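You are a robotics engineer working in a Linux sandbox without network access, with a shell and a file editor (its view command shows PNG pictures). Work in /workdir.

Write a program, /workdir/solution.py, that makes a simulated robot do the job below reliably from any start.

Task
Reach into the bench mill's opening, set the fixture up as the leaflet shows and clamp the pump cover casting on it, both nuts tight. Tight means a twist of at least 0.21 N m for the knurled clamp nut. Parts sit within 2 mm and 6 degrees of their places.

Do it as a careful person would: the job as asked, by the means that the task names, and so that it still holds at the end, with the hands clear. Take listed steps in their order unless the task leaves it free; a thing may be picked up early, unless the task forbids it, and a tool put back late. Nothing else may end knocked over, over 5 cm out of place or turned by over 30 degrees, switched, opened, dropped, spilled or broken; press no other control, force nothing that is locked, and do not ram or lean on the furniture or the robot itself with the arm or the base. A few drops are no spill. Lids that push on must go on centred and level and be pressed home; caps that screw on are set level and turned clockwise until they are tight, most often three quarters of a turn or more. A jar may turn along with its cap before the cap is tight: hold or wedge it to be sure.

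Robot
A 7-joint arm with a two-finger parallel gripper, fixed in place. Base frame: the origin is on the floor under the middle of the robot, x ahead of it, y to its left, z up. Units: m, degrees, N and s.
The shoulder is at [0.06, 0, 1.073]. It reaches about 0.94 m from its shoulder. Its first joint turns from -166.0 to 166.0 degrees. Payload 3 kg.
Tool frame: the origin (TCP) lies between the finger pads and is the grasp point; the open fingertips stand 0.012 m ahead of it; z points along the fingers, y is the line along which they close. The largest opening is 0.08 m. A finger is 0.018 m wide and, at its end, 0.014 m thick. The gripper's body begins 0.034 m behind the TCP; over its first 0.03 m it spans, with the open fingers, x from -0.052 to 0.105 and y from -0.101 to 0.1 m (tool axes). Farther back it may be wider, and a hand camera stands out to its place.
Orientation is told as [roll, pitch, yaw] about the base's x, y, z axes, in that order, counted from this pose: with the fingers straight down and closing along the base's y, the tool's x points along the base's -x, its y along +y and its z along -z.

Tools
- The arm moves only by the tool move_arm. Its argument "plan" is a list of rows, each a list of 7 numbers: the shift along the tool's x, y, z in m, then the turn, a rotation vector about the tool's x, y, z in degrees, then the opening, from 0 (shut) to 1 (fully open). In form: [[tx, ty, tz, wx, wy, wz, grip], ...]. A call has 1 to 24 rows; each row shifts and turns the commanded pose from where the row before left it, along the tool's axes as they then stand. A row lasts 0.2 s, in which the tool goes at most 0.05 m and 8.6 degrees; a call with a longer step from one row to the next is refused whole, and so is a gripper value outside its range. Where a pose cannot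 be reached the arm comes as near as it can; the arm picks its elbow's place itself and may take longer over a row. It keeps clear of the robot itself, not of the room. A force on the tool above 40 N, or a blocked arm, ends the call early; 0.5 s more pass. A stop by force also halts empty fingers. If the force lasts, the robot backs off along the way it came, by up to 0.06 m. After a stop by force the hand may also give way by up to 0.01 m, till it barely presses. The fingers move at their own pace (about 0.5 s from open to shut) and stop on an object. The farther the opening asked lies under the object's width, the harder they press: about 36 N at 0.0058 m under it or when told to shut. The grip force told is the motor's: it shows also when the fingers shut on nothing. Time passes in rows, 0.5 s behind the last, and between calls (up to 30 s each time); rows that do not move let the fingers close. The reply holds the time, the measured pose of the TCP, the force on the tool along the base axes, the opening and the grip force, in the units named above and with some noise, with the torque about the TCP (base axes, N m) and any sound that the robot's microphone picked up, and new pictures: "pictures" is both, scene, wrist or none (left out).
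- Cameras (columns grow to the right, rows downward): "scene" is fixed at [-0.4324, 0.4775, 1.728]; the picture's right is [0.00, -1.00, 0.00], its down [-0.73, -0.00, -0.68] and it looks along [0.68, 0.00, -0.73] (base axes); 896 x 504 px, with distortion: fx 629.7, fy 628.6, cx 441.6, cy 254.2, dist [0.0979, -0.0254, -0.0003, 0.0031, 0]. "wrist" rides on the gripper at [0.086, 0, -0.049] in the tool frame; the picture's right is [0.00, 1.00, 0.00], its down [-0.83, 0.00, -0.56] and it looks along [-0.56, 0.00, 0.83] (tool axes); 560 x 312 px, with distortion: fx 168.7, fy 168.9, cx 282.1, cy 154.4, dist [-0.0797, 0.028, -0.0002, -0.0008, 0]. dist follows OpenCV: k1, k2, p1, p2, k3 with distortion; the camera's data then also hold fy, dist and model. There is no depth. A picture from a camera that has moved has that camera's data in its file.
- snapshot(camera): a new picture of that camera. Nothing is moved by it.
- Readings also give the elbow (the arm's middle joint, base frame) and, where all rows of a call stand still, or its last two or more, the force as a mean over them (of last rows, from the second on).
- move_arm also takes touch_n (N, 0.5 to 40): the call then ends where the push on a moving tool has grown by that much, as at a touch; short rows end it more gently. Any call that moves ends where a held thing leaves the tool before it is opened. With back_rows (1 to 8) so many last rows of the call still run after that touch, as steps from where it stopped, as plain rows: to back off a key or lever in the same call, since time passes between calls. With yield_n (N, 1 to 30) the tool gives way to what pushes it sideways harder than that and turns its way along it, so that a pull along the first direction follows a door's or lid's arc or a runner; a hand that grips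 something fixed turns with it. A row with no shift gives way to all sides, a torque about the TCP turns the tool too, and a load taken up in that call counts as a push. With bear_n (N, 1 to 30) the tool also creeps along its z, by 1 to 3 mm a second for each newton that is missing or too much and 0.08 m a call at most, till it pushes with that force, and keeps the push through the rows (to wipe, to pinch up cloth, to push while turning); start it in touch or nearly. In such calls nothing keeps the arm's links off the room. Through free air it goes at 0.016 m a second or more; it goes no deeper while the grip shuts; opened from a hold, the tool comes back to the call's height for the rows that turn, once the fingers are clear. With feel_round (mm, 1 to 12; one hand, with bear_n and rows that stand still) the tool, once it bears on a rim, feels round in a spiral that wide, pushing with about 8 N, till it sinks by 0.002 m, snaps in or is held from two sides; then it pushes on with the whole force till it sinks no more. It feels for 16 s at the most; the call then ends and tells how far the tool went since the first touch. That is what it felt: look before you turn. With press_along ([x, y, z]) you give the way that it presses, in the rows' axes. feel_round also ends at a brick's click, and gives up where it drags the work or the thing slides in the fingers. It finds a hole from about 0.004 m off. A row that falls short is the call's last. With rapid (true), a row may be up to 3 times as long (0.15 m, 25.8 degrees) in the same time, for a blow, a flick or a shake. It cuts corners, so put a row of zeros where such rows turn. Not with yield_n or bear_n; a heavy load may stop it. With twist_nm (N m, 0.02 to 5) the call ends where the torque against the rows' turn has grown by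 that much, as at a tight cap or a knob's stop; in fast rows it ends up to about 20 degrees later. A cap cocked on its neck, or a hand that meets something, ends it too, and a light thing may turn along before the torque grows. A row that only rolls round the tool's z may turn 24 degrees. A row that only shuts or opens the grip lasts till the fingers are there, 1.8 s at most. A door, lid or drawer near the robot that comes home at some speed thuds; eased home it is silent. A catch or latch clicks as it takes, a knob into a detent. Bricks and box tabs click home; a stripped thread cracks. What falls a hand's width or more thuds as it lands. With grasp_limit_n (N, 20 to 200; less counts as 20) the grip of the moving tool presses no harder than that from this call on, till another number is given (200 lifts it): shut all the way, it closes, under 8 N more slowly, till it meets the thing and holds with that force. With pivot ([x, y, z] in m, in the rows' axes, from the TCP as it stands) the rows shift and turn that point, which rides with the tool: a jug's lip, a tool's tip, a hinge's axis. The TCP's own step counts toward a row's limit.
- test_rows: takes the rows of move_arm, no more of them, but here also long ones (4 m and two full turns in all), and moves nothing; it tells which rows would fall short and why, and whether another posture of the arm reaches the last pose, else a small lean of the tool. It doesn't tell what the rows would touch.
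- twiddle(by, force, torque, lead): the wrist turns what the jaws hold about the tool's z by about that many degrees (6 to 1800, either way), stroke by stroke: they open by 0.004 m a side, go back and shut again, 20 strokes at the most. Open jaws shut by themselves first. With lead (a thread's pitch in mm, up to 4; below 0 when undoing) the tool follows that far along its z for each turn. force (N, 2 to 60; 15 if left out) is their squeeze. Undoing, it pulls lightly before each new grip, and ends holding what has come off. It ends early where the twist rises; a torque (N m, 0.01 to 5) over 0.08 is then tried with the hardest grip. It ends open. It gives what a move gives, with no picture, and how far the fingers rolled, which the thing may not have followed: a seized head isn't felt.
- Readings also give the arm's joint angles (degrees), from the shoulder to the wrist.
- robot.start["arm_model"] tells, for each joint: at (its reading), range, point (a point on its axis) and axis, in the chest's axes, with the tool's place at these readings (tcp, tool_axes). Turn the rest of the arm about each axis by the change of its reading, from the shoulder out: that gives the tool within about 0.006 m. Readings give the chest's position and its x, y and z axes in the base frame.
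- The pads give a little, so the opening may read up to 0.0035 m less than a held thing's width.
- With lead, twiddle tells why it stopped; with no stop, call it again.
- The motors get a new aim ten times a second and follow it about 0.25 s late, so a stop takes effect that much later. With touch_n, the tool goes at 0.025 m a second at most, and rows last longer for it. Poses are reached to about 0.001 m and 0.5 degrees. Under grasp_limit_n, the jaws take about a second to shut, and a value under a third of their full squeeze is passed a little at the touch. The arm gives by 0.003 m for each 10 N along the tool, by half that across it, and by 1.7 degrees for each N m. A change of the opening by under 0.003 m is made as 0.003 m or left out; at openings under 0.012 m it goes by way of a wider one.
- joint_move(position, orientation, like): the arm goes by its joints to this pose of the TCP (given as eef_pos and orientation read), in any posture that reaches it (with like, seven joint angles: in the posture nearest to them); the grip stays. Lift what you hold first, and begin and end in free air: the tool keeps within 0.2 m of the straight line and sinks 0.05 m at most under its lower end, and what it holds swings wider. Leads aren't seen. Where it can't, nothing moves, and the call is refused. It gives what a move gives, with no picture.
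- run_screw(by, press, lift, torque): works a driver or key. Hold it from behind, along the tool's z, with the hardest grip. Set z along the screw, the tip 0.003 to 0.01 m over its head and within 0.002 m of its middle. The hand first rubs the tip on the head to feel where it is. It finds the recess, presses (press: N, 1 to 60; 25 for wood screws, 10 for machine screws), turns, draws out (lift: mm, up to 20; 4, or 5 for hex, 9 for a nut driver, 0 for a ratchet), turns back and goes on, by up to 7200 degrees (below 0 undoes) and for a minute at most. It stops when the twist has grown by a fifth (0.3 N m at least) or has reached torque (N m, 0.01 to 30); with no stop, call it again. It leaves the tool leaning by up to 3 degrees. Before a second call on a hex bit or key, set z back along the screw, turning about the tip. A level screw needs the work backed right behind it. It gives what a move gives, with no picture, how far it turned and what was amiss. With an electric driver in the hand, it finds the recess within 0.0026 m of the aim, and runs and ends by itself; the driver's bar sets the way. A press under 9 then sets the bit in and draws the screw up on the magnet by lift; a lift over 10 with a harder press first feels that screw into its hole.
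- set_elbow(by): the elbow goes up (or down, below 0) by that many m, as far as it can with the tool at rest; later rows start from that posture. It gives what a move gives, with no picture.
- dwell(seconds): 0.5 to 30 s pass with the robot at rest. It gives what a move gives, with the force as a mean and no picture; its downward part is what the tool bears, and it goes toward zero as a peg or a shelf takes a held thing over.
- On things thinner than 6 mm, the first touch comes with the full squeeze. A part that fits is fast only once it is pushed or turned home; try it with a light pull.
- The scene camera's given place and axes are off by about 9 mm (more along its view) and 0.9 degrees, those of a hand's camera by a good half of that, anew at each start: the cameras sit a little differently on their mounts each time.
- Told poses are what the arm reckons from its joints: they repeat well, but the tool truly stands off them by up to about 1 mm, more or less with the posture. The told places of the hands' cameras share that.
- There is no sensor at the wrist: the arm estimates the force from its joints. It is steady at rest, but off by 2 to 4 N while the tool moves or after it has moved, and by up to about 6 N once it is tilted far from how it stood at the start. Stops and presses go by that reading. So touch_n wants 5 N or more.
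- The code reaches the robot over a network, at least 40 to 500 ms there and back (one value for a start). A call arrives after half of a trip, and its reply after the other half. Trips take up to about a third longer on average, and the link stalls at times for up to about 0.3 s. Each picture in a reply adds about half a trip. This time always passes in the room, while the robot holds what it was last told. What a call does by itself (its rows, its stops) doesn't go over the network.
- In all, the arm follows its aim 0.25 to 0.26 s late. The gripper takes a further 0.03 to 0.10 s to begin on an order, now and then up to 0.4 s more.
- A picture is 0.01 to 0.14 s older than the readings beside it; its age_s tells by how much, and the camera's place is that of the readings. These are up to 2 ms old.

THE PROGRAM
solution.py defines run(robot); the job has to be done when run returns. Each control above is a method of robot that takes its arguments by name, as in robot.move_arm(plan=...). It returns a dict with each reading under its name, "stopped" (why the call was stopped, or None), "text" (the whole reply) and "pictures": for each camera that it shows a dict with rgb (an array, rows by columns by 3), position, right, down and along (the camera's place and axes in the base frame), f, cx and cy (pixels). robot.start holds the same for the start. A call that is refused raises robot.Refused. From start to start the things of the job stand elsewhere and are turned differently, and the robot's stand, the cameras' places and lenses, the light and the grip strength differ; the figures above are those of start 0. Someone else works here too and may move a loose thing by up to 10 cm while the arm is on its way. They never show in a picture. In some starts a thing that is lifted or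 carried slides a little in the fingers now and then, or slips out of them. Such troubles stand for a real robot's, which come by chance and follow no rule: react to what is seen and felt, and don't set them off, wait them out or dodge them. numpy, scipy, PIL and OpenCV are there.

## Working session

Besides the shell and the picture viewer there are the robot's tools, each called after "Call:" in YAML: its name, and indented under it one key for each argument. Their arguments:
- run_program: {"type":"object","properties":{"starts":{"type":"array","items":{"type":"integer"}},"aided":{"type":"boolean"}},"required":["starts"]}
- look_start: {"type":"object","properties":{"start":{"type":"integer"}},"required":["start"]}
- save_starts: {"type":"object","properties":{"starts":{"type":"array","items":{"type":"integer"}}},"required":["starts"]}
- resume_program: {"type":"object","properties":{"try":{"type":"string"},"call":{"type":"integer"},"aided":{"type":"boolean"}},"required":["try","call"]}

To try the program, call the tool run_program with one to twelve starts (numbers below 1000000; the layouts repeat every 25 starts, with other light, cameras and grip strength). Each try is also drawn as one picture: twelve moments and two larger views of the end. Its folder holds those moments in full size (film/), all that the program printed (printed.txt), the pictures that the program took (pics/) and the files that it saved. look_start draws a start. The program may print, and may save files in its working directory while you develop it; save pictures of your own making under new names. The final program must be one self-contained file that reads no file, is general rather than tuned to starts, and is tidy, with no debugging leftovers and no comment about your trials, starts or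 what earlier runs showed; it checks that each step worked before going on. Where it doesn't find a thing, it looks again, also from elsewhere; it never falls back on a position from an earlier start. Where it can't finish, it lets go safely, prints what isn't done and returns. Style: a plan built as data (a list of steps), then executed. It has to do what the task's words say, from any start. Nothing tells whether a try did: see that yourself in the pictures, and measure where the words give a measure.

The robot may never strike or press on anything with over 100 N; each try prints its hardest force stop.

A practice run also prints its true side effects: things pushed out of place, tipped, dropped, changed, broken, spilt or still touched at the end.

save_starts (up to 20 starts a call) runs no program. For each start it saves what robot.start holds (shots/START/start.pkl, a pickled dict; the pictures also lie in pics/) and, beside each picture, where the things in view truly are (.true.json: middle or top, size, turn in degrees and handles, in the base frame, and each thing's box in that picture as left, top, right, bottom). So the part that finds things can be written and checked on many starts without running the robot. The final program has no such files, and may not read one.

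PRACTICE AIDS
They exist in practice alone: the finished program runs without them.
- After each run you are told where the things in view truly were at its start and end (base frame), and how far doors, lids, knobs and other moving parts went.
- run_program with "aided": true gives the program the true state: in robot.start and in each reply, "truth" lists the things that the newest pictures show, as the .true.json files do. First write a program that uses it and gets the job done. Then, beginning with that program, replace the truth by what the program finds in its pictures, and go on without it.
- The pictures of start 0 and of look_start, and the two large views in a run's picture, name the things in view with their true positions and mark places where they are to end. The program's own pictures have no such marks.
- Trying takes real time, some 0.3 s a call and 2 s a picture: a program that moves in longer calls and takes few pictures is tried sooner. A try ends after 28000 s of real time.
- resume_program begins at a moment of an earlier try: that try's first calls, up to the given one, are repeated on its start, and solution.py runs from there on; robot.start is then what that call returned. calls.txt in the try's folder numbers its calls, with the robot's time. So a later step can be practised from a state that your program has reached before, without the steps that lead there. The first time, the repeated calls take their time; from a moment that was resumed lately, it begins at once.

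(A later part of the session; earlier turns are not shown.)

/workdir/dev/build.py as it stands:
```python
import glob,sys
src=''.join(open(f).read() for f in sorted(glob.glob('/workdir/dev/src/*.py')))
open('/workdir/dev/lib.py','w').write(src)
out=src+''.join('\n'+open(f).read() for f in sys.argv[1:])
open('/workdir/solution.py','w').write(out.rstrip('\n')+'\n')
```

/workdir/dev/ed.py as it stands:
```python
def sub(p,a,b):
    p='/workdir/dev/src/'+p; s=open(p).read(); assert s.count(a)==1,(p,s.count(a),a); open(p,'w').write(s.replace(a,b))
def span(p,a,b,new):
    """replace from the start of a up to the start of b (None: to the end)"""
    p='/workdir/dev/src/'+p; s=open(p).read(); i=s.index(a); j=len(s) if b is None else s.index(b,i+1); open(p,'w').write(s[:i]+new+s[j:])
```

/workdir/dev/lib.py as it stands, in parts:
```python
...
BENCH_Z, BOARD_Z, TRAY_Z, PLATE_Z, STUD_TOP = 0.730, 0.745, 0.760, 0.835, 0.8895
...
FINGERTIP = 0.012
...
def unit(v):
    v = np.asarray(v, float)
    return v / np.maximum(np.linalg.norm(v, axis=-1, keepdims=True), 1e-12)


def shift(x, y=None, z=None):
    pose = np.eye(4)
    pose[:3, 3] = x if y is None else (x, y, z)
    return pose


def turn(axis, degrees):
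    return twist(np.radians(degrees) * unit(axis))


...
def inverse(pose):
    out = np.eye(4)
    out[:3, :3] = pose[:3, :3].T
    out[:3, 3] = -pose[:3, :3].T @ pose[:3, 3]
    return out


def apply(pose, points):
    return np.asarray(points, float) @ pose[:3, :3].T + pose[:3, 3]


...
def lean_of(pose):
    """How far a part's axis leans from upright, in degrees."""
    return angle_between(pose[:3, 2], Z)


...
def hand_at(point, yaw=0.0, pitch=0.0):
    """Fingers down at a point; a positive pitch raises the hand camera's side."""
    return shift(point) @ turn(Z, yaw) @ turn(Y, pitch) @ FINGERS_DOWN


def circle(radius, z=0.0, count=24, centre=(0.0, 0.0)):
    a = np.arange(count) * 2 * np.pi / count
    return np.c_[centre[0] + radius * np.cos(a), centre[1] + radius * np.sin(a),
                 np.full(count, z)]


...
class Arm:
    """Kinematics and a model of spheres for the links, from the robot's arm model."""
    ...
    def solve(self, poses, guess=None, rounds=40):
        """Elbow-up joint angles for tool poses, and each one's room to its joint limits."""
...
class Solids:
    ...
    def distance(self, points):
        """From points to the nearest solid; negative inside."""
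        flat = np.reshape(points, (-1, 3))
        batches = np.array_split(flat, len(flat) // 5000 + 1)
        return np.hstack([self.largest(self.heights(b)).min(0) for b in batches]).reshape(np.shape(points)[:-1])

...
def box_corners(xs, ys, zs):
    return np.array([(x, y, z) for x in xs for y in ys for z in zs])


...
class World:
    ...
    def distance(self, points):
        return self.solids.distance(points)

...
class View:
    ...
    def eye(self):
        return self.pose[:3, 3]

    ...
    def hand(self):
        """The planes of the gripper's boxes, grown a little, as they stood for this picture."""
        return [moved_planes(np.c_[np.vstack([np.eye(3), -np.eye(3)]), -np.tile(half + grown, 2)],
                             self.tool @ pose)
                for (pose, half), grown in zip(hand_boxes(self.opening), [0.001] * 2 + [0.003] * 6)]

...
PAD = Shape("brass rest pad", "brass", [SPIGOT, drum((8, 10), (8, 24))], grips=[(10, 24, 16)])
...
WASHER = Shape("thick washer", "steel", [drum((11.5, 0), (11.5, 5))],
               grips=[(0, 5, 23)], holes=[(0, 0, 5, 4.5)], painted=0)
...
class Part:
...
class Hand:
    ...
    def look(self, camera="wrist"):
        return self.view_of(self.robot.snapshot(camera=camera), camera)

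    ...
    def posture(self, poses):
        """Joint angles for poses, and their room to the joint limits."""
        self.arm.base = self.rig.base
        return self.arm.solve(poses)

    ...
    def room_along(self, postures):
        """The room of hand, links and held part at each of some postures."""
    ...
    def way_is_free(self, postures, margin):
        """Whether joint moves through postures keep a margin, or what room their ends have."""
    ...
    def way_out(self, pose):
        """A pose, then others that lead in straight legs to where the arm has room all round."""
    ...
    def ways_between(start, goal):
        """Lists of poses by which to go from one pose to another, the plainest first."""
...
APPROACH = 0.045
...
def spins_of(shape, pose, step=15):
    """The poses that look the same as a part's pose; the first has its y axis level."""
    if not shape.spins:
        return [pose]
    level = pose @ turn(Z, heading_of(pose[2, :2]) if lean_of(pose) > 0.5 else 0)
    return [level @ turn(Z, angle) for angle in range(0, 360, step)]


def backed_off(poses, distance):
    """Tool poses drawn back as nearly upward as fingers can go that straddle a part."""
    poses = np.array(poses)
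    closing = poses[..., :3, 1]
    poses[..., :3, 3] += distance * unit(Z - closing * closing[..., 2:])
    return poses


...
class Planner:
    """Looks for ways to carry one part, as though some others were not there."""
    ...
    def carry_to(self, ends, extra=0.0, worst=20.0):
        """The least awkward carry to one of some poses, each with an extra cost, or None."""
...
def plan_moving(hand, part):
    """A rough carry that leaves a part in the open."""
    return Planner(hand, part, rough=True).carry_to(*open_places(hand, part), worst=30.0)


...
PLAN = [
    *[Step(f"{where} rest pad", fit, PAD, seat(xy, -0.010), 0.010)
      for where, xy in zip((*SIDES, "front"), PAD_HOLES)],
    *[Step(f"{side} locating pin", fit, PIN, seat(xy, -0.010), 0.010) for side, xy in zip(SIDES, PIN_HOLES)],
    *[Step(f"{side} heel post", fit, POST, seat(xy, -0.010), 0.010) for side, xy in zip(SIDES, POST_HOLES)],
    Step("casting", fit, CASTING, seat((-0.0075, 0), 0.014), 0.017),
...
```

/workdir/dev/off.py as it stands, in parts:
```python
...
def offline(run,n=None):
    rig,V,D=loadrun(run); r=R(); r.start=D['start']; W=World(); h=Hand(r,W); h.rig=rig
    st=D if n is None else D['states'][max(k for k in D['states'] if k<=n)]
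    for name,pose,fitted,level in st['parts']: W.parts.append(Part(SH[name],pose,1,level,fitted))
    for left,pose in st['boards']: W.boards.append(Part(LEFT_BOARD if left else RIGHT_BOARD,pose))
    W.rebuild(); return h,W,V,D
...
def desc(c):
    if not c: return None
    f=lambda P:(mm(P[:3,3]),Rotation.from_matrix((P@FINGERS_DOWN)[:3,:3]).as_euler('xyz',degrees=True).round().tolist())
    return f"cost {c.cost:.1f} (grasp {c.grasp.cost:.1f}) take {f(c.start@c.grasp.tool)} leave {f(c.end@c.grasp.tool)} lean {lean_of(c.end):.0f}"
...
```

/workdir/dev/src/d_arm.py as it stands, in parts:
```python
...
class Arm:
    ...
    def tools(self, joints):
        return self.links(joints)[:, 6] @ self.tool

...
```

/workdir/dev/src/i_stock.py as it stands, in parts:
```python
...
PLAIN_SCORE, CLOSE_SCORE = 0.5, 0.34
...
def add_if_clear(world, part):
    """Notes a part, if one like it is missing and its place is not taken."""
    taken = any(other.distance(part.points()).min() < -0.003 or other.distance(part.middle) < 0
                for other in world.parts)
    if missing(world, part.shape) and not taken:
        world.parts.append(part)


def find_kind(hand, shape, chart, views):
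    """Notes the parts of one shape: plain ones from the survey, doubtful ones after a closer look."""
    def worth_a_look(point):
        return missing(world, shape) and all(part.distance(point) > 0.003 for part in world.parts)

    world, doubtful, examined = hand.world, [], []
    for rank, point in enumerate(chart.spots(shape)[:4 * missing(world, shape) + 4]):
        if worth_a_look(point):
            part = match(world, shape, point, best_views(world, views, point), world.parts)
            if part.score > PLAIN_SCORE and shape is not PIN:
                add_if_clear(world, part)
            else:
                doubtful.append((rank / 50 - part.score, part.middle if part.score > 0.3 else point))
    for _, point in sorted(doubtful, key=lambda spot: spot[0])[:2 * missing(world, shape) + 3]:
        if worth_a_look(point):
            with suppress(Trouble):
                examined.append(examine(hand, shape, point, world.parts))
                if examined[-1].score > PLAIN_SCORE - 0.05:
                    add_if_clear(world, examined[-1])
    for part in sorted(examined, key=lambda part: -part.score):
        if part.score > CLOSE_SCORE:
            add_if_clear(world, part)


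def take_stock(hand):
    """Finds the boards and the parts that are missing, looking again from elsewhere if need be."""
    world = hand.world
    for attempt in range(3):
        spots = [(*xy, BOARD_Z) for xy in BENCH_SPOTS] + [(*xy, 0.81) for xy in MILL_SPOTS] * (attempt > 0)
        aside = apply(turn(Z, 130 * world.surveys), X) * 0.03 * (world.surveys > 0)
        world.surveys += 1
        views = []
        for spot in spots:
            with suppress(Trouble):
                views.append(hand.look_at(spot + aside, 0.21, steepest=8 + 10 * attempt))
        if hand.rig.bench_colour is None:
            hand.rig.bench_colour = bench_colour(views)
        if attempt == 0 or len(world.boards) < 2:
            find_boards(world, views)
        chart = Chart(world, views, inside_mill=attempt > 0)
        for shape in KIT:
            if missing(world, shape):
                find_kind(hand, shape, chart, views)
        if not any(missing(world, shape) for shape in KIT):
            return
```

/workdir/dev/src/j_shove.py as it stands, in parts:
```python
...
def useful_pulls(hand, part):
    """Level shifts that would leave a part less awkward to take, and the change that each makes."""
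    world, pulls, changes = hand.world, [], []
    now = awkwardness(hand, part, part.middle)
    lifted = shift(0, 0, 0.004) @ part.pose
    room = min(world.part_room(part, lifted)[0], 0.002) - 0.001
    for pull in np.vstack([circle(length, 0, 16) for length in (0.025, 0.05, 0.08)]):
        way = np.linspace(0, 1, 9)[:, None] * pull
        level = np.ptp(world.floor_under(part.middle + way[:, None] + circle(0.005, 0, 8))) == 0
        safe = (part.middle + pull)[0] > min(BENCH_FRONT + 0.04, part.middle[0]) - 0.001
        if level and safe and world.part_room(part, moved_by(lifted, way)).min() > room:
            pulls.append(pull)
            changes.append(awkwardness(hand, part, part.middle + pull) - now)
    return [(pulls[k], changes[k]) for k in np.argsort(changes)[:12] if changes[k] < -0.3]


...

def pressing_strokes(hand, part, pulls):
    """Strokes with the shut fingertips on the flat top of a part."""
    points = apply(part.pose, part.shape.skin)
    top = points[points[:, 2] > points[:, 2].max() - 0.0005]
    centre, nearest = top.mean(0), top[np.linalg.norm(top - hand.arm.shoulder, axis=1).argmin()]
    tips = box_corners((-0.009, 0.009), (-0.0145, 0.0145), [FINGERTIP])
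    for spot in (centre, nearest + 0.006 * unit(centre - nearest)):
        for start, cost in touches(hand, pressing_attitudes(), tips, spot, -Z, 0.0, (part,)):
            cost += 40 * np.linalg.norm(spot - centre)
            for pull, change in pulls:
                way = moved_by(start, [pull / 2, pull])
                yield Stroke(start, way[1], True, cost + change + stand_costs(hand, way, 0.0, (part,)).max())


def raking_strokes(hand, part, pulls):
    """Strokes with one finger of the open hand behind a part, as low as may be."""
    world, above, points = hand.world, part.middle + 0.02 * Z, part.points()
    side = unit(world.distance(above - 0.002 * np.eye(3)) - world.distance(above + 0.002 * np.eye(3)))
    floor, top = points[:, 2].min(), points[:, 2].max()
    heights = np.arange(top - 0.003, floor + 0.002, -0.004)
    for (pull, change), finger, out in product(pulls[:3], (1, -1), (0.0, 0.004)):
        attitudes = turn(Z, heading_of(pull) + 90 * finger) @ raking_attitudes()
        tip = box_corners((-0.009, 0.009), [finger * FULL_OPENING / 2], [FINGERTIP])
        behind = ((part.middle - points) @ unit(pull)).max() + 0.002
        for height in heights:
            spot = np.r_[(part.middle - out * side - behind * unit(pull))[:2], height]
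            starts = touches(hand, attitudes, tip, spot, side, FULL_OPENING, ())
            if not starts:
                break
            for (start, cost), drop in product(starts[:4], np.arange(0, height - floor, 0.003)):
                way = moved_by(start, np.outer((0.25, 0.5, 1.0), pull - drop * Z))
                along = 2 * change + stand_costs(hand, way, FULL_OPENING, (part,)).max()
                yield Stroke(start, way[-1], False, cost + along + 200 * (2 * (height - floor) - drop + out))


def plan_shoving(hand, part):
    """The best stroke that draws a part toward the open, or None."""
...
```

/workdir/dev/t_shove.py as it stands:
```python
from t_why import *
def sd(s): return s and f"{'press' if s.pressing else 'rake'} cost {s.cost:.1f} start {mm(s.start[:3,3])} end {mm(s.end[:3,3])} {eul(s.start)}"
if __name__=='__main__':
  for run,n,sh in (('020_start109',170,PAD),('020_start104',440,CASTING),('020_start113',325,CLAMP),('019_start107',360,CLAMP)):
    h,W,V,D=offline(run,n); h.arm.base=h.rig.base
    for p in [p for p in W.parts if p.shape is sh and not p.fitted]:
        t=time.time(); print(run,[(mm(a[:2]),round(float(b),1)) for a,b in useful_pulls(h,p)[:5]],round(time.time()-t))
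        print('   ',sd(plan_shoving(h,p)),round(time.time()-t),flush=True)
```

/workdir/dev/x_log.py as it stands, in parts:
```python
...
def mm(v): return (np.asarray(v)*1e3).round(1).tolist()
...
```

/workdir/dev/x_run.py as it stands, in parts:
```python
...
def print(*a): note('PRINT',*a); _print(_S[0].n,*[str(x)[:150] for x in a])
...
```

```bash
cd /workdir/dev; python - <<'EOF'
from ed import *
sub('j_shove.py','''circle(length, 0, 16) for length in (0.025, 0.05, 0.08)]):
        way = np.linspace(0, 1, 9)[:, None] * pull''','''circle(length, 0, 32) for length in (0.025, 0.05, 0.08)]):
        way = np.linspace(0, 1, 13)[:, None] * pull''')
sub('j_shove.py','np.argsort(changes)[:12] if changes[k] < -0.3]','np.argsort(changes)[:24] if changes[k] < -0.25]')
sub('j_shove.py','''def pressing_strokes(hand, part, pulls):
    """Strokes with the shut fingertips on the flat top of a part."""
    points = apply(part.pose, part.shape.skin)
    top = points[points[:, 2] > points[:, 2].max() - 0.0005]
    centre, nearest = top.mean(0), top[np.linalg.norm(top - hand.arm.shoulder, axis=1).argmin()]
    tips = box_corners((-0.009, 0.009), (-0.0145, 0.0145), [FINGERTIP])
    for spot in (centre, nearest + 0.006 * unit(centre - nearest)):
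''','''def hemmed_side(world, part):
    """The direction from just above a part to the nearest furniture."""
    above = part.middle + 0.02 * Z
    return unit(world.distance(above - 0.002 * np.eye(3)) - world.distance(above + 0.002 * np.eye(3)))


def pressing_strokes(hand, part, pulls):
    """Strokes with the shut fingertips on the flat top of a part."""
    points = apply(part.pose, part.shape.skin)
    top = points[points[:, 2] > points[:, 2].max() - 0.0005]
    centre = top.mean(0)
    rims = [top[np.linalg.norm(top - toward, axis=1).argmin()]
            for toward in (hand.arm.shoulder, centre - hemmed_side(hand.world, part))]
    tips = box_corners((-0.009, 0.009), (-0.0145, 0.0145), [FINGERTIP])
    for spot in [centre] + [rim + 0.005 * unit(centre - rim) for rim in rims]:
''')
sub('j_shove.py','''    world, above, points = hand.world, part.middle + 0.02 * Z, part.points()
    side = unit(world.distance(above - 0.002 * np.eye(3)) - world.distance(above + 0.002 * np.eye(3)))
''','''    side, points = hemmed_side(hand.world, part), part.points()
''')
sub('j_shove.py','product(pulls[:3], (1, -1)','product(pulls[:6:2], (1, -1)')
EOF
python build.py x_log.py x_run.py; cat > t_w3.py <<'EOF'
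from t_shove import *
h,W,V,D=offline('022_start119',668); h.arm.base=h.rig.base
base=[q for q in W.parts if q.fitted or q.shape is not WASHER]
for xy in ((-.106,.133),(-.125,.12),(-.13,.17),(-.115,-.1),(-.137,-.15),(-.115,.05),(-.137,0.03)):
    p=Part(WASHER,shift(*xy,TRAY_Z),0.6,True); W.parts=base+[p]; t=time.time()
    c=plan_moving(h,p)
    print(xy,'move',desc(c),round(time.time()-t))
    if not c: print('    ',sd(plan_shoving(h,p)),round(time.time()-t),flush=True)
EOF
time python t_w3.py
```

```text
(-0.106, 0.133) move None 1
     press cost 2.8 start [-109, 146, 781] end [-123, 125, 781] [7, -24, -1] 2
(-0.125, 0.12) move cost 14.0 (grasp 2.7) take ([-127, 120, 775], [-0.0, -17.0, 10.0]) leave ([-22, 321, 760], [0.0, -17.0, -35.0]) lean 0 1
(-0.13, 0.17) move None 1
     press cost 0.8 start [-126, 156, 779] end [-126, 76, 779] [3, 10, -165] 4
(-0.115, -0.1) move None 1
     press cost 4.5 start [-118, -113, 781] end [-128, -64, 781] [-7, -24, 1] 6
(-0.137, -0.15) move None 1
     press cost -0.2 start [-130, -163, 779] end [-130, -83, 779] [-5, -9, 0] 7
(-0.115, 0.05) move cost 9.9 (grasp 2.7) take ([-117, 50, 775], [0.0, -17.0, 0.0]) leave ([18, 320, 760], [0.0, -17.0, 0.0]) lean 0 1
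(-0.137, 0.03) move cost 12.9 (grasp 2.0) take ([-137, 30, 773], [0.0, 0.0, 0.0]) leave ([-140, -270, 758], [0.0, 0.0, 45.0]) lean 0 1
real	0m21.076s
user	0m26.131s
sys	0m0.508s
```

```bash
cd /workdir/dev; python - <<'EOF'
from ed import *
sub('i_stock.py','''    """Notes the parts of one shape: plain ones from the survey, doubtful ones after a closer look."""''','''    """Notes the plain parts of a shape, from the survey or a closer look; gives all that it examined."""''')
sub('i_stock.py','''    for part in sorted(examined, key=lambda part: -part.score):
        if part.score > CLOSE_SCORE:
            add_if_clear(world, part)
''','''    return examined
''')
sub('i_stock.py','''    world = hand.world
    for attempt in range(3):
''','''    world, examined = hand.world, []
    for attempt in range(3):
''')
sub('i_stock.py','''                find_kind(hand, shape, chart, views)
''','''                examined += find_kind(hand, shape, chart, views)
        for part in sorted(examined, key=lambda part: -part.score):
            if part.score > CLOSE_SCORE + 0.06 * (attempt == 0):
                add_if_clear(world, part)
''')
EOF
python build.py x_log.py x_run.py; ./lg 022_start124 0 2000 260 | grep -E "#" | grep -vE "hold|last|seat" | head -24; ./lg 022_start109 130 245 170
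```

```text
   # stock casting[82,-379]/0/0.57 clamp[-143,-296]/0/0.56 clamp[-71,-380]/0/0.59 nut[-227,-349]/0/0.63 nut[-188,-214]/0/0.66 post[-197,158]/0/0.57 post[-45,238]/4/0.53 pad[-113,468]/0/0.67 pad[165,233]/0/0.65 pad[-222,300]/0/0.59 washer[-166,350]/0/0.64 washe
   # STEP left rest pad cpu 23.09
   # plan brass rest pad [163.92,233.77,742.0] 0.0 0.66 None
   # plan brass rest pad [-112.99,466.72,742.0] 0.0 0.64 0.92
   # STEP right rest pad cpu 26.71
   # plan brass rest pad [164.09,232.65,742.0] 0.0 0.67 None
   # plan brass rest pad [-221.15,298.56,742.0] 0.0 0.62 2.04
   # STEP front rest pad cpu 31.06
   # plan brass rest pad [164.01,233.44,742.0] 0.0 0.65 None
   # tidy None None None None None None
   # PRINT front rest pad: no way was found to take the brass rest pad
   # stock casting[82,-379]/0/0.57 clamp[-143,-296]/0/0.56 clamp[-71,-380]/0/0.59 nut[-227,-349]/0/0.63 nut[-188,-214]/0/0.66 post[-197,158]/0/0.57 post[-45,238]/4/0.53 washer[-166,350]/0/0.64 washer[-165,290]/0/0.64 pin[-226,63]/0/0.65 pin[-240,446]/0/0.57 pa
   # plan brass rest pad [163.89,233.71,742.0] 0.0 0.69 None
   # tidy None None None None None None
   # PRINT front rest pad: no way was found to take the brass rest pad
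   # stock casting[82,-379]/0/0.57 clamp[-143,-296]/0/0.56 clamp[-71,-380]/0/0.59 nut[-227,-349]/0/0.63 nut[-188,-214]/0/0.66 post[-197,158]/0/0.57 post[-45,238]/4/0.53 washer[-166,350]/0/0.64 washer[-165,290]/0/0.64 pin[-226,63]/0/0.65 pin[-240,446]/0/0.57 pa
   # plan brass rest pad [164.23,232.78,742.0] 0.0 0.7 None
   # tidy None None None None None None
   # PRINT front rest pad: no way was found to take the brass rest pad
   # stock casting[82,-379]/0/0.57 clamp[-143,-296]/0/0.56 clamp[-71,-380]/0/0.59 nut[-227,-349]/0/0.63 nut[-188,-214]/0/0.66 post[-197,158]/0/0.57 post[-45,238]/4/0.53 washer[-166,350]/0/0.64 washer[-165,290]/0/0.64 pin[-226,63]/0/0.65 pin[-240,446]/0/0.57 pa
   # plan brass rest pad [163.89,233.52,742.0] 0.0 0.65 None
   # tidy None None None None None None
   # PRINT front rest pad: no way was found to take the brass rest pad
   # stock casting[81,-379]/0/0.59 clamp[-144,-296]/0/0.50 clamp[-71,-381]/0/0.60 nut[-188,-215]/0/0.70 nut[-228,-349]/0/0.71 post[-197,157]/0/0.60 post[-45,238]/4/0.58 pad[165,233]/0/0.58 washer[-166,350]/0/0.53 washer[-165,289]/0/0.59 pin[-225,63]/0/0.65 pin
130 J p=[-11.9,252.7,834.5] o=[0.1,-15.0,-60.0] F=[-0.4,1.5,0.7] gap=39.9 
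   # plan brass rest pad [14.28,213.62,738.0] 90.0 0.47 None
   # tidy None None None None False 4.62
132 {plan: 1} p=[-12.1,252.6,834.1] o=[0.1,-15.0,-59.9] F=[-0.5,1.5,-0.2] gap=80.2 
133 {plan: 2} p=[-12.2,252.3,858.1] o=[0.1,-14.9,-59.9] F=[1.1,-0.3,0.2] gap=80.2 
134 J p=[-82.4,288.0,878.1] o=[0.2,-15.0,-59.9] F=[1.3,0.4,-0.5] gap=80.2 
135 J p=[-81.7,265.8,815.9] o=[-0.3,20.0,90.0] F=[0.7,0.1,-0.3] gap=80.2 
136 J p=[-11.7,230.4,796.0] o=[-0.1,20.2,89.9] F=[0.3,0.1,1.0] gap=80.2 
137 {plan: 1,touch_n: 8} p=[-11.7,230.4,776.2] o=[-0.1,20.1,90.0] F=[0.3,1.8,-0.8] gap=80.2 
138 {plan: 9,touch_n: 7} p=[-11.7,230.4,751.6] o=[-0.1,20.2,90.0] F=[-0.6,1.1,-0.5] gap=80.2 
139 {plan: 21,touch_n: 15} p=[-91.2,230.0,749.1] o=[-0.1,20.2,90.0] F=[0.5,0.8,0.5] gap=80.2 
140 {plan: 5} p=[-91.9,229.9,793.8] o=[-0.1,20.2,90.0] F=[-0.6,1.1,1.0] gap=80.2 
141 {plan: 1} p=[-91.9,229.9,794.0] o=[-0.1,20.1,90.0] F=[-0.6,1.1,1.1] gap=39.9 
142 J p=[-74.7,253.5,806.2] o=[0.2,33.9,100.3] F=[0.8,0.9,-0.1] gap=39.9 
144 J p=[-74.4,253.4,826.2] o=[0.1,33.9,100.3] F=[-0.4,0.7,0.2] gap=39.9 
145 J p=[-85.9,255.3,834.2] o=[0.1,0.3,-60.0] F=[-0.2,0.6,0.0] gap=39.9 
146 J p=[-85.3,255.4,815.3] o=[0.1,0.2,-59.9] F=[-0.1,0.1,0.4] gap=39.9 
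   # plan brass rest pad [-63.28,211.94,738.0] 90.0 0.33 None
   # tidy None None None None False 4.72
148 {plan: 1} p=[-85.6,255.3,815.2] o=[0.1,0.2,-59.9] F=[-0.1,0.2,0.2] gap=80.2 
149 {plan: 1} p=[-86.0,255.3,826.8] o=[0.1,0.2,-59.9] F=[0.5,0.8,-0.5] gap=80.2 
150 J p=[-85.9,255.2,847.5] o=[0.1,0.2,-59.9] F=[0.3,0.4,-0.7] gap=80.2 
151 J p=[-84.1,227.3,876.1] o=[6.1,20.0,94.9] F=[-0.3,-0.0,0.7] gap=80.2 
152 J p=[-84.2,226.9,856.3] o=[6.1,20.0,94.8] F=[-0.4,1.9,-0.3] gap=80.2 
153 {plan: 13,touch_n: 10} p=[-84.0,227.1,796.4] o=[6.1,20.0,94.8] F=[-1.3,2.1,0.0] gap=80.2 
154 {plan: 1,touch_n: 8} p=[-86.0,227.2,775.7] o=[6.1,20.0,94.8] F=[0.8,1.1,0.1] gap=80.2 
155 {plan: 9,touch_n: 7} p=[-88.2,227.8,751.3] o=[6.1,20.0,94.8] F=[-0.6,1.1,1.2] gap=80.2 
156 {plan: 20,touch_n: 15} p=[-168.4,227.2,751.6] o=[6.0,20.0,95.0] F=[0.4,2.5,1.1] gap=80.2 
157 {plan: 5} p=[-164.2,227.0,796.2] o=[6.0,19.9,94.9] F=[1.3,0.9,-1.0] gap=80.2 
158 {plan: 1} p=[-164.0,227.0,796.3] o=[6.0,19.9,94.9] F=[1.4,1.0,-0.9] gap=39.9 
159 {plan: 4} p=[-164.3,226.6,843.7] o=[6.0,19.9,94.9] F=[-0.4,-0.9,0.1] gap=39.9 
160 J p=[-188.1,227.1,820.6] o=[0.1,-0.1,160.1] F=[-0.5,-0.2,0.7] gap=39.9 
162 J p=[-167.9,211.0,850.4] o=[-0.1,-15.0,180.0] F=[0.3,0.6,-0.3] gap=39.9 
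163 J p=[-167.8,211.5,830.7] o=[-0.1,-14.9,180.0] F=[0.6,0.1,-0.1] gap=39.9 
   # plan brass rest pad [-135.79,212.97,742.0] 180.0 0.33 None
   # tidy None None None None False 0.28
165 {plan: 1} p=[-167.9,211.3,830.5] o=[-0.1,-14.9,180.0] F=[0.5,-0.1,-0.2] gap=80.2 
166 J p=[-164.1,224.9,804.5] o=[3.1,9.8,95.1] F=[-0.3,1.6,-0.6] gap=80.2 
167 {plan: 3,touch_n: 10} p=[-163.8,225.1,792.0] o=[3.1,9.8,95.1] F=[0.1,2.5,-0.3] gap=80.2 
168 {plan: 1,touch_n: 8} p=[-164.8,224.3,772.4] o=[3.1,9.8,95.1] F=[-0.5,2.0,-0.2] gap=80.2 
169 {plan: 9,touch_n: 7} p=[-165.9,224.7,747.6] o=[3.1,9.8,95.1] F=[-0.9,0.9,0.3] gap=80.2 
170 {plan: 20,touch_n: 15} p=[-246.6,224.1,749.1] o=[3.0,9.8,95.1] F=[1.1,0.3,0.8] gap=80.2 
171 {plan: 5} p=[-243.9,224.4,793.6] o=[3.1,9.8,95.1] F=[0.4,0.9,1.1] gap=80.2 
172 {plan: 1} p=[-243.9,224.5,793.7] o=[3.1,9.8,95.1] F=[0.5,0.9,1.3] gap=39.9 
173 J p=[-214.5,237.7,800.9] o=[0.1,17.2,80.2] F=[0.7,0.6,-0.5] gap=39.9 
175 J p=[-209.3,209.8,805.9] o=[0.0,-0.1,-40.1] F=[2.0,2.2,0.4] gap=39.9 
   # PRINT front rest pad: the brass rest pad is no longer where it was
177 {plan: 1} p=[-209.3,209.8,805.8] o=[-0.1,-0.1,-40.1] F=[2.1,2.3,0.5] gap=39.9 
178 {plan: 7,touch_n: 15} p=[-209.6,209.6,836.1] o=[-0.1,-0.1,-40.1] F=[-0.2,0.5,0.4] gap=39.9 
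179 J p=[-227.3,-78.6,880.6] o=[0.1,16.8,-100.0] F=[0.4,0.9,-1.5] gap=39.9 
181 J p=[-180.3,-346.4,874.1] o=[-0.2,34.0,-80.0] F=[0.9,0.9,0.6] gap=39.9 
183 J p=[-71.1,-286.6,874.2] o=[-0.2,34.0,-80.0] F=[-0.1,-0.5,-0.4] gap=39.9 
185 J p=[41.3,-343.6,874.4] o=[0.2,34.0,-120.0] F=[0.8,0.6,0.3] gap=39.9 
187 J p=[-77.4,-423.2,873.7] o=[-0.0,34.0,-120.0] F=[-0.8,-0.2,-0.7] gap=39.9 
189 J p=[-207.5,68.9,894.5] o=[-0.3,34.1,-60.0] F=[1.2,-1.2,0.3] gap=39.9 
190 J p=[-206.9,69.3,874.0] o=[-0.3,34.1,-60.1] F=[1.1,-0.3,0.4] gap=39.9 
192 J p=[-167.4,239.3,874.5] o=[0.1,34.1,-60.0] F=[0.2,0.1,0.4] gap=39.9 
194 J p=[-60.1,223.6,874.8] o=[-0.1,34.1,-79.8] F=[1.5,1.6,-0.1] gap=39.9 
196 J p=[-59.9,223.7,894.8] o=[-0.1,34.1,-79.8] F=[0.9,-0.2,0.2] gap=39.9 
197 J p=[-99.8,239.8,940.4] o=[0.2,-0.1,0.3] F=[2.3,0.3,-0.7] gap=39.9 
198 J p=[66.0,256.3,924.8] o=[-0.1,-0.1,-80.0] F=[-0.2,0.2,-0.1] gap=39.9 
199 J p=[66.1,256.1,904.7] o=[-0.0,-0.1,-79.9] F=[-1.2,0.6,0.1] gap=39.9 
201 J p=[19.8,404.2,873.3] o=[-0.2,34.1,-80.1] F=[-0.3,0.6,-1.0] gap=39.9 
203 J p=[-76.6,469.1,873.9] o=[-0.2,33.9,-60.4] F=[1.5,0.5,-1.5] gap=39.9 
205 J p=[-177.0,418.2,874.1] o=[0.1,34.1,-40.0] F=[1.1,1.4,0.7] gap=39.9 
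207 J p=[-183.0,232.9,796.8] o=[-0.1,16.8,100.1] F=[-1.2,2.3,-0.1] gap=39.9 
209 J p=[-183.0,206.4,801.3] o=[-0.2,-0.1,180.0] F=[1.1,-1.3,-0.3] gap=39.9 
   # stock casting[29,-348]/0/0.63 clamp[-220,-244]/0/0.65 clamp[-69,-406]/17/0.66 nut[-215,-353]/63/0.59 nut[119,-313]/0/0.70 post[-239,246]/0/0.62 post[-171,64]/0/0.54 
211 J p=[-201.0,206.6,796.8] o=[0.0,17.2,179.9] F=[-0.1,1.1,-0.1] gap=39.9 
213 J p=[-201.1,206.4,816.2] o=[0.1,17.2,179.9] F=[-0.6,1.2,-0.7] gap=39.9 
214 J p=[-173.4,233.4,830.0] o=[0.0,-15.0,80.0] F=[-0.6,0.7,-0.1] gap=39.9 
   # plan brass rest pad [-176.52,209.4,738.0] 90.0 0.58 None
   # tidy True 0.0 5.67 90.0 False False
216 {plan: 1} p=[-173.3,233.4,830.1] o=[-0.1,-15.0,80.2] F=[-0.6,0.7,-0.1] gap=33.8 
217 J p=[-177.9,208.4,845.9] o=[0.1,17.3,180.0] F=[-0.8,1.3,0.4] gap=33.8 
218 J p=[-178.1,208.4,825.1] o=[0.0,17.1,-179.8] F=[0.9,0.5,-0.8] gap=33.8 
219 {plan: 8,touch_n: 10} p=[-178.4,208.2,789.1] o=[0.1,17.1,-179.8] F=[0.3,0.8,0.1] gap=33.8 
   # last 0.91 0.55 0.56
221 {plan: 1,touch_n: 8} p=[-178.2,207.8,769.8] o=[0.1,17.1,-179.3] F=[0.6,0.7,0.0] gap=33.8 
222 {plan: 9,touch_n: 7} p=[-177.5,207.9,744.0] o=[0.1,17.1,-179.3] F=[-1.6,-0.0,1.3] gap=33.8 
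223 {plan: 1} p=[-177.5,207.8,744.1] o=[0.1,17.0,-179.3] F=[-1.6,0.4,0.4] gap=14.8 
224 {plan: 4} p=[-178.2,207.4,774.2] o=[0.1,17.0,-179.3] F=[-1.0,0.6,-0.6] gap=14.8 
225 {plan: 4} p=[-177.7,207.6,834.0] o=[0.1,17.0,-179.3] F=[0.4,-0.3,-1.7] gap=14.8 
226 J p=[-31.3,328.8,859.5] o=[0.1,17.0,-179.9] F=[0.2,1.1,0.1] gap=14.8 
227 J p=[-31.1,329.0,779.2] o=[0.1,17.1,180.0] F=[0.5,0.4,0.4] gap=14.8 
228 {plan: 13,touch_n: 6} p=[-30.1,328.8,759.0] o=[0.1,17.0,-179.9] F=[-0.4,0.8,0.7] gap=14.8 STOP 13 touch
229 {plan: 1} p=[-30.1,328.8,758.9] o=[0.1,17.0,-179.9] F=[0.3,1.1,0.0] gap=23.9 
230 {plan: 5} p=[-30.2,328.8,803.6] o=[0.1,17.0,-179.9] F=[-0.5,0.9,-0.3] gap=23.9 
231 J p=[-53.5,327.6,811.6] o=[0.1,17.1,180.0] F=[-0.4,-0.7,0.0] gap=23.9 
233 J p=[-27.6,337.7,816.8] o=[0.2,0.0,59.9] F=[-1.1,-0.1,-0.7] gap=23.9 
   # plan brass rest pad [-31.75,329.83,753.0] 89.91 0.5 8.0
235 {plan: 1} p=[-27.3,337.2,816.3] o=[0.1,0.0,60.0] F=[-0.8,-0.2,-0.4] gap=27.0 
   # PRINT front rest pad: no free way for the arm
236 {plan: 1} p=[-27.3,337.2,816.3] o=[0.1,0.0,60.0] F=[-0.7,-0.3,-0.4] gap=27.0 
237 {plan: 7,touch_n: 15} p=[-27.3,337.4,846.2] o=[0.1,0.0,60.0] F=[-0.1,0.6,-0.9] gap=27.0 
238 J p=[-37.7,353.6,812.2] o=[0.0,16.9,100.0] F=[-0.3,0.4,-0.4] gap=27.0 
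240 J p=[-24.1,330.3,816.8] o=[0.0,0.0,-20.2] F=[-0.5,1.6,0.6] gap=27.0 
   # plan brass rest pad [-31.54,329.16,753.0] 90.0 0.54 8.01
242 {plan: 1} p=[-24.1,330.0,816.5] o=[0.0,0.0,-20.1] F=[-1.1,1.2,0.4] gap=27.0 
   # PRINT front rest pad: no free way for the arm
243 {plan: 1} p=[-24.1,330.0,816.5] o=[0.0,0.0,-20.1] F=[-1.3,1.1,0.6] gap=27.0 
244 {plan: 7,touch_n: 15} p=[-24.2,329.4,846.4] o=[0.0,0.0,-20.1] F=[-0.1,0.6,-1.3] gap=27.0 
245 J p=[-10.6,315.8,812.5] o=[0.1,17.0,-39.8] F=[0.4,0.4,-0.6] gap=27.0 
```

```bash
cd /workdir/dev; cat > t_f.py <<'EOF'
from t_shove import *
h,W,V,D=offline('022_start109',400); h.arm.base=h.rig.base
print([(q.shape.name,mm(q.middle),round(lean_of(q.pose))) for q in W.parts if not q.fitted and q.shape is PAD])
p=[q for q in W.parts if not q.fitted and q.shape is PAD][0]
print(mm(h.arm.shoulder))
c=Planner(h,p,centred=True).carry_to(spins_of(PAD,PLAN[2].seat)); print(desc(c))
goal=backed_off(c.start@c.grasp.tool,APPROACH)
P0=hand_at((-0.0273,0.3372,0.8163),60,0); j0=h.posture([P0])[0][0]
class H(Hand):
    pose=property(lambda s:P0); joints=property(lambda s:j0); opening=property(lambda s:0.027); commanded=property(lambda s:P0)
h.__class__=H
w=h.way_out(goal); print([mm(x[:3,3]) for x in w], h.posture(w))
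for way in list(h.ways_between(P0,w[-1]))[:41]:
    post,lim=h.posture(way); 
    steps=[np.linspace(a,b,30) for a,b in zip([j0,*post],post)]; Wy=np.vstack(steps); T=h.arm.tools(Wy)
    print(len(way),lim.round().tolist(),'room',round(h.room_along(Wy).min()*1e3,1),'minz',mm(T[:,2,3].min()),h.way_is_free([j0,*post],0.006))
print(j0.round())
EOF
python t_f.py; cat src/d_arm.py
```

```text
[('brass rest pad', [-32, 329, 753], 90)]
[-634, -85, 1073]
cost 8.0 (grasp 4.9) take ([-46, 330, 761], [-0.0, 50.0, 178.0]) leave ([-53, 2, 851], [0.0, -40.0, -15.0]) lean 0
[[-46, 330, 806]] (array([[ 128.86134013,   66.34484118,  -51.46891099,  106.90752356,
          -1.08041407,   -4.88589532, -109.85971067]]), array([28.11410468]))
1 [28.0] room -22.5 minz 729 False
2 [31.0, 28.0] room -1.1 minz 770 False
2 [49.0, 28.0] room -14.9 minz 737 False
3 [49.0, 31.0, 28.0] room 6.3 minz 780 False
4 [49.0, 62.0, 31.0, 28.0] room 9.1 minz 792 False
2 [63.0, 28.0] room -17.6 minz 730 False
2 [59.0, 28.0] room -9.5 minz 742 False
3 [59.0, 63.0, 28.0] room -17.6 minz 730 False
4 [59.0, 63.0, 63.0, 28.0] room -17.6 minz 730 False
2 [58.0, 28.0] room -7.3 minz 748 False
2 [49.0, 28.0] room -7.3 minz 745 False
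3 [49.0, 58.0, 28.0] room -7.3 minz 748 False
4 [49.0, 65.0, 58.0, 28.0] room -7.3 minz 748 False
2 [62.0, 28.0] room -7.5 minz 743 False
2 [61.0, 28.0] room -7.3 minz 750 False
3 [61.0, 62.0, 28.0] room -7.5 minz 743 False
4 [61.0, 65.0, 62.0, 28.0] room -7.5 minz 743 False
2 [59.0, 28.0] room 4.4 minz 765 False
2 [49.0, 28.0] room -4.3 minz 762 False
3 [49.0, 59.0, 28.0] room 4.4 minz 765 False
4 [49.0, 67.0, 59.0, 28.0] room 4.4 minz 765 False
2 [59.0, 28.0] room 0.4 minz 762 False
2 [66.0, 28.0] room -0.1 minz 768 False
3 [66.0, 59.0, 28.0] room 0.4 minz 762 False
4 [66.0, 69.0, 59.0, 28.0] room 0.4 minz 762 False
2 [60.0, 28.0] room 14.9 minz 779 False
2 [45.0, 28.0] room 4.8 minz 775 False
3 [45.0, 60.0, 28.0] room 14.9 minz 779 False
4 [45.0, 64.0, 60.0, 28.0] room 14.9 minz 779 False
2 [57.0, 28.0] room 12.0 minz 777 False
2 [64.0, 28.0] room 8.7 minz 780 False
3 [64.0, 57.0, 28.0] room 12.0 minz 777 False
4 [64.0, 65.0, 57.0, 28.0] room 12.0 minz 777 False
2 [64.0, 28.0] room 19.2 minz 792 False
2 [37.0, 28.0] room 9.1 minz 787 False
3 [37.0, 64.0, 28.0] room 19.2 minz 792 False
4 [37.0, 56.0, 64.0, 28.0] room 19.2 minz 792 False
2 [57.0, 28.0] room 16.6 minz 790 False
2 [58.0, 28.0] room 16.1 minz 791 False
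3 [58.0, 57.0, 28.0] room 16.6 minz 790 False
4 [58.0, 58.0, 57.0, 28.0] room 16.6 minz 790 False
[ 80.  52.  -0.  77.  -0.  51. -25.]
# ---------------------------------------------------------------- the arm's model

class Arm:
    """Kinematics and a model of spheres for the links, from the robot's arm model."""

    def __init__(self, start):
        model = start["arm_model"]
        self.chest = shift(start["chest position"])
        self.chest[:3, :3] = np.array(start["chest axes"]).T
        self.zero = np.array(model["at"], float)
        self.low, self.high = np.array(model["range"], float).T
        self.points = np.array(model["point"], float)
        self.axes = unit(model["axis"])
        self.tool = shift(model["tcp"])
        self.tool[:3, :3] = Rotation.from_matrix(np.array(model["tool_axes"]).T).as_matrix()
        self.base = np.eye(4)
        elbow, wrist, across = self.points[3], self.points[5], self.axes[5]
        spheres = [(3, elbow, 0.1), (4, wrist, 0.058), (4, wrist + 0.07 * across, 0.06)]
        spheres += [(3, elbow + (wrist - elbow) * k, 0.09) for k in (0.2, 0.4)]
        spheres += [(4, elbow + (wrist - elbow) * k + 0.05 * across, 0.065) for k in (0.6, 0.8)]
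        spheres += [(5, apply(self.tool, [0, 0, -z]), 0.05) for z in (0.15, 0.18, 0.21, 0.24)]
        self.sphere_links, self.sphere_centres, self.radii = map(np.array, zip(*spheres))

    @property
    def shoulder(self):
        return apply(self.base @ self.chest, self.points[0])

    def links(self, joints):
        """For each posture, how each link has moved from the model's readings."""
        angles = np.radians(np.atleast_2d(joints) - self.zero)
        out = np.zeros((len(angles), 7, 4, 4))
        chain = self.base @ self.chest
        for j, (axis, point) in enumerate(zip(self.axes, self.points)):
            cross = np.cross(np.eye(3), axis)
            a = angles[:, j, None, None]
            step = np.tile(np.eye(4), (len(angles), 1, 1))
            step[:, :3, :3] += np.sin(a) * cross + (1 - np.cos(a)) * cross @ cross
            step[:, :3, 3] = point - step[:, :3, :3] @ point
            out[:, j] = chain = chain @ step
        return out

    def tools(self, joints):
        return self.links(joints)[:, 6] @ self.tool

    def spheres(self, joints):
        links = self.links(joints)[:, self.sphere_links]
        return np.einsum("nsij,sj->nsi", links[..., :3, :3], self.sphere_centres) + links[..., :3, 3]

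    def first_guess(self, poses):
        local = inverse(self.base @ self.chest) @ poses
        flange = local[:, :3, 3] - 0.15 * local[:, :3, 2] - self.points[0]
        swing = np.degrees(np.arctan2(flange[:, 1], flange[:, 0]))
        yaw = np.degrees(np.arctan2(-local[:, 0, 1], local[:, 1, 1]))
        middle = (self.low[6] + self.high[6]) / 2
        guess = np.tile([0.0, 20, 0, 120, 0, 45, 0], (len(poses), 1))
        guess[:, 0] = swing
        guess[:, 6] = (swing - yaw - middle + 180) % 360 - 180 + middle
        return guess

    def solve(self, poses, guess=None, rounds=40):
        """Elbow-up joint angles for tool poses, and each one's room to its joint limits."""
        poses = np.asarray(poses).reshape(-1, 4, 4)
        joints = self.first_guess(poses) if guess is None else np.tile(guess, (len(poses), 1))
        weight = np.array([1, 1, 1, 0.3, 0.3, 0.3])
        for k in range(rounds + 1):
            links = self.links(joints)
            tool = links[:, 6] @ self.tool
            spin = Rotation.from_matrix(poses[:, :3, :3] @ tool[:, :3, :3].swapaxes(1, 2))
            error = np.c_[poses[:, :3, 3] - tool[:, :3, 3], spin.as_rotvec()] * weight
            if k == rounds:
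                break
            axes = np.einsum("njab,jb->nja", links[..., :3, :3], self.axes)
            points = np.einsum("njab,jb->nja", links[..., :3, :3], self.points) + links[..., :3, 3]
            jacobian = np.dstack([np.cross(axes, tool[:, None, :3, 3] - points), axes]) * weight
            wish = np.radians(joints) * [0, 0, -0.5, 0, -0.1, 0, 0] * (k < rounds - 8)
            square = jacobian.swapaxes(1, 2) @ jacobian + 2e-4 * np.eye(6)
            rest = error - np.einsum("nja,nj->na", jacobian, wish)
            step = np.degrees(wish + (jacobian @ np.linalg.solve(square, rest[..., None]))[..., 0])
            step *= np.minimum(1, 15 / (np.abs(step).max(1, keepdims=True) + 1e-9))
            joints = np.clip(joints + step, self.low, self.high)
        room = np.minimum(joints - self.low, self.high - joints)
        room[:, 3] = np.minimum(room[:, 3], joints[:, 3] - STRAIGHT_ELBOW)
        return joints, np.where(np.linalg.norm(error, axis=1) < 0.001, room.min(1), -1.0)
```

```bash
cd /workdir/dev; cat > t_f2.py <<'EOF'
from t_shove import *
h,W,V,D=offline('022_start109',400); h.arm.base=h.rig.base
print(h.arm.low,h.arm.high)
g=None
for z in (0.9,0.86,0.84,0.82,0.806,0.78,0.761):
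    P=hand_at((-0.046,0.33,z),178,50); j,l=h.posture([P]); j2,l2=h.arm.solve([P],g); g=j2[0]; j3,l3=h.arm.solve([P],rounds=100)
    print(z,j[0].round(),l.round(),j2[0].round(),l2.round(),j3[0].round())
# how often is the elbow swivelled
rng=np.random.default_rng(0)
P=np.array([hand_at((rng.uniform(-.24,.1),rng.uniform(-.45,.45),rng.uniform(.75,.9)),rng.uniform(0,360),rng.uniform(-55,55)) for _ in range(3000)])
j,l=h.posture(P); ok=l>2; print(ok.mean(),np.histogram(np.abs(j[ok,2]),[0,1,5,10,20,40,90,180])[0])
j,l=h.arm.solve(P,rounds=100); ok=l>2; print(ok.mean(),np.histogram(np.abs(j[ok,2]),[0,1,5,10,20,40,90,180])[0])
EOF
python t_f2.py
```

```text
[-164.  -99. -164.    6. -164.  -33. -209.] [164.  99. 164. 174. 164. 179. 119.]
0.9 [ 88.  34.  -7. 103. -87.  26. -63.] [59.] [ 88.  34.  -7. 103. -87.  26. -63.] [59.] [ 88.  34.  -7. 103. -87.  26. -63.]
0.86 [ 89.  39.  -8. 101. -91.  25. -57.] [58.] [ 88.  39.  -8. 101. -91.  25. -57.] [58.] [ 88.  39.  -8. 101. -91.  25. -57.]
0.84 [ 90.  41.  -9. 100. -93.  25. -55.] [58.] [ 89.  41.  -8. 100. -93.  25. -55.] [58.] [ 89.  41.  -8. 100. -93.  25. -55.]
0.82 [127.  63. -53. 107. -23.  -3. -92.] [30.] [ 89.  44.  -9.  98. -95.  25. -52.] [55.] [ 130.   66.  -51.  107.   14.   -4. -124.]
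0.806 [ 129.   66.  -52.  107.   -3.   -5. -108.] [28.] [ 89.  46.  -9.  97. -96.  25. -50.] [53.] [ 130.   68.  -50.  106.   16.   -4. -125.]
0.78 [ 129.   71.  -50.  105.    7.   -5. -115.] [28.] [ 90.  49.  -9.  95. -98.  25. -47.] [50.] [ 129.   71.  -49.  104.   18.   -5. -124.]
0.761 [ 128.   73.  -49.  103.   10.   -6. -116.] [26.] [ 90.  52. -10.  93. -99.  25. -45.] [47.] [ 129.   74.  -49.  102.   19.   -6. -123.]
0.7713333333333333 [ 579 1039  472  134   68   22    0]
0.766 [ 581 1043  486  124   48   16    0]
```

```bash
cd /workdir/dev; cat > t_f3.py <<'EOF'
from t_shove import *
rng=np.random.default_rng(0)
P=np.array([hand_at((rng.uniform(-.24,.1),rng.uniform(-.45,.45),rng.uniform(.75,.9)),rng.uniform(0,360),rng.uniform(-55,55))@turn(X,rng.uniform(-20,20)) for _ in range(3000)])
for run in ('022_start109','022_start124','021_start104'):
  h,W,V,D=offline(run,100); h.arm.base=h.rig.base
  j,l=h.posture(P); ok=l>2; print(run,ok.mean(),np.histogram(np.abs(j[ok,2]),[0,1,5,10,20,40,90,180])[0])
  old=Arm.first_guess
  for sg,floor in ((1,0.2),(-1,0.2),(-1,0.05),(1,0.05)):
    def fg(self,poses):
        g=old(self,poses); local=inverse(self.base@self.chest)@poses; t=local[:,:3,2]; s=np.radians(g[:,0])
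        out=t[:,0]*np.cos(s)+t[:,1]*np.sin(s); across=-t[:,0]*np.sin(s)+t[:,1]*np.cos(s)
        inward=-out*0.766-t[:,2]*0.643
        g[:,4]=sg*np.degrees(np.arctan2(across,np.maximum(inward,floor)))
        mid=(self.low[6]+self.high[6])/2
        g[:,6]=(g[:,6]-0.8*g[:,4]-mid+180)%360-180+mid
        return g
    Arm.first_guess=fg; j,l=h.posture(P); ok2=l>2; print('  ',sg,floor,ok2.mean(),(ok&~ok2).sum(),np.histogram(np.abs(j[ok2,2]),[0,1,5,10,20,40,90,180])[0]); Arm.first_guess=old
EOF
python t_f3.py
```

```text
022_start109 0.7466666666666667 [ 371 1155  466  163   66   19    0]
   1 0.2 0.7686666666666667 29 [ 391 1241  510  149   15    0    0]
   -1 0.2 0.7016666666666667 158 [ 357 1064  368  133   89   94    0]
   -1 0.05 0.712 161 [ 362 1057  356  130   98  133    0]
   1 0.05 0.77 31 [ 389 1238  516  153   14    0    0]
022_start124 0.7946666666666666 [ 493 1264  428  111   73   15    0]
   1 0.2 0.827 34 [ 528 1355  477  105   16    0    0]
   -1 0.2 0.745 188 [ 452 1138  339  104   83  119    0]
   -1 0.05 0.7586666666666667 187 [ 452 1133  335  106   82  168    0]
   1 0.05 0.8306666666666667 33 [ 526 1350  483  118   14    1    0]
021_start104 0.6636666666666666 [ 496 1005  320  117   45    8    0]
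   1 0.2 0.702 20 [ 526 1085  368  117   10    0    0]
   -1 0.2 0.6103333333333333 188 [445 874 261  96  65  90   0]
   -1 0.05 0.6213333333333333 190 [447 871 257  95  64 130   0]
   1 0.05 0.705 21 [ 526 1086  371  122   10    0    0]
```

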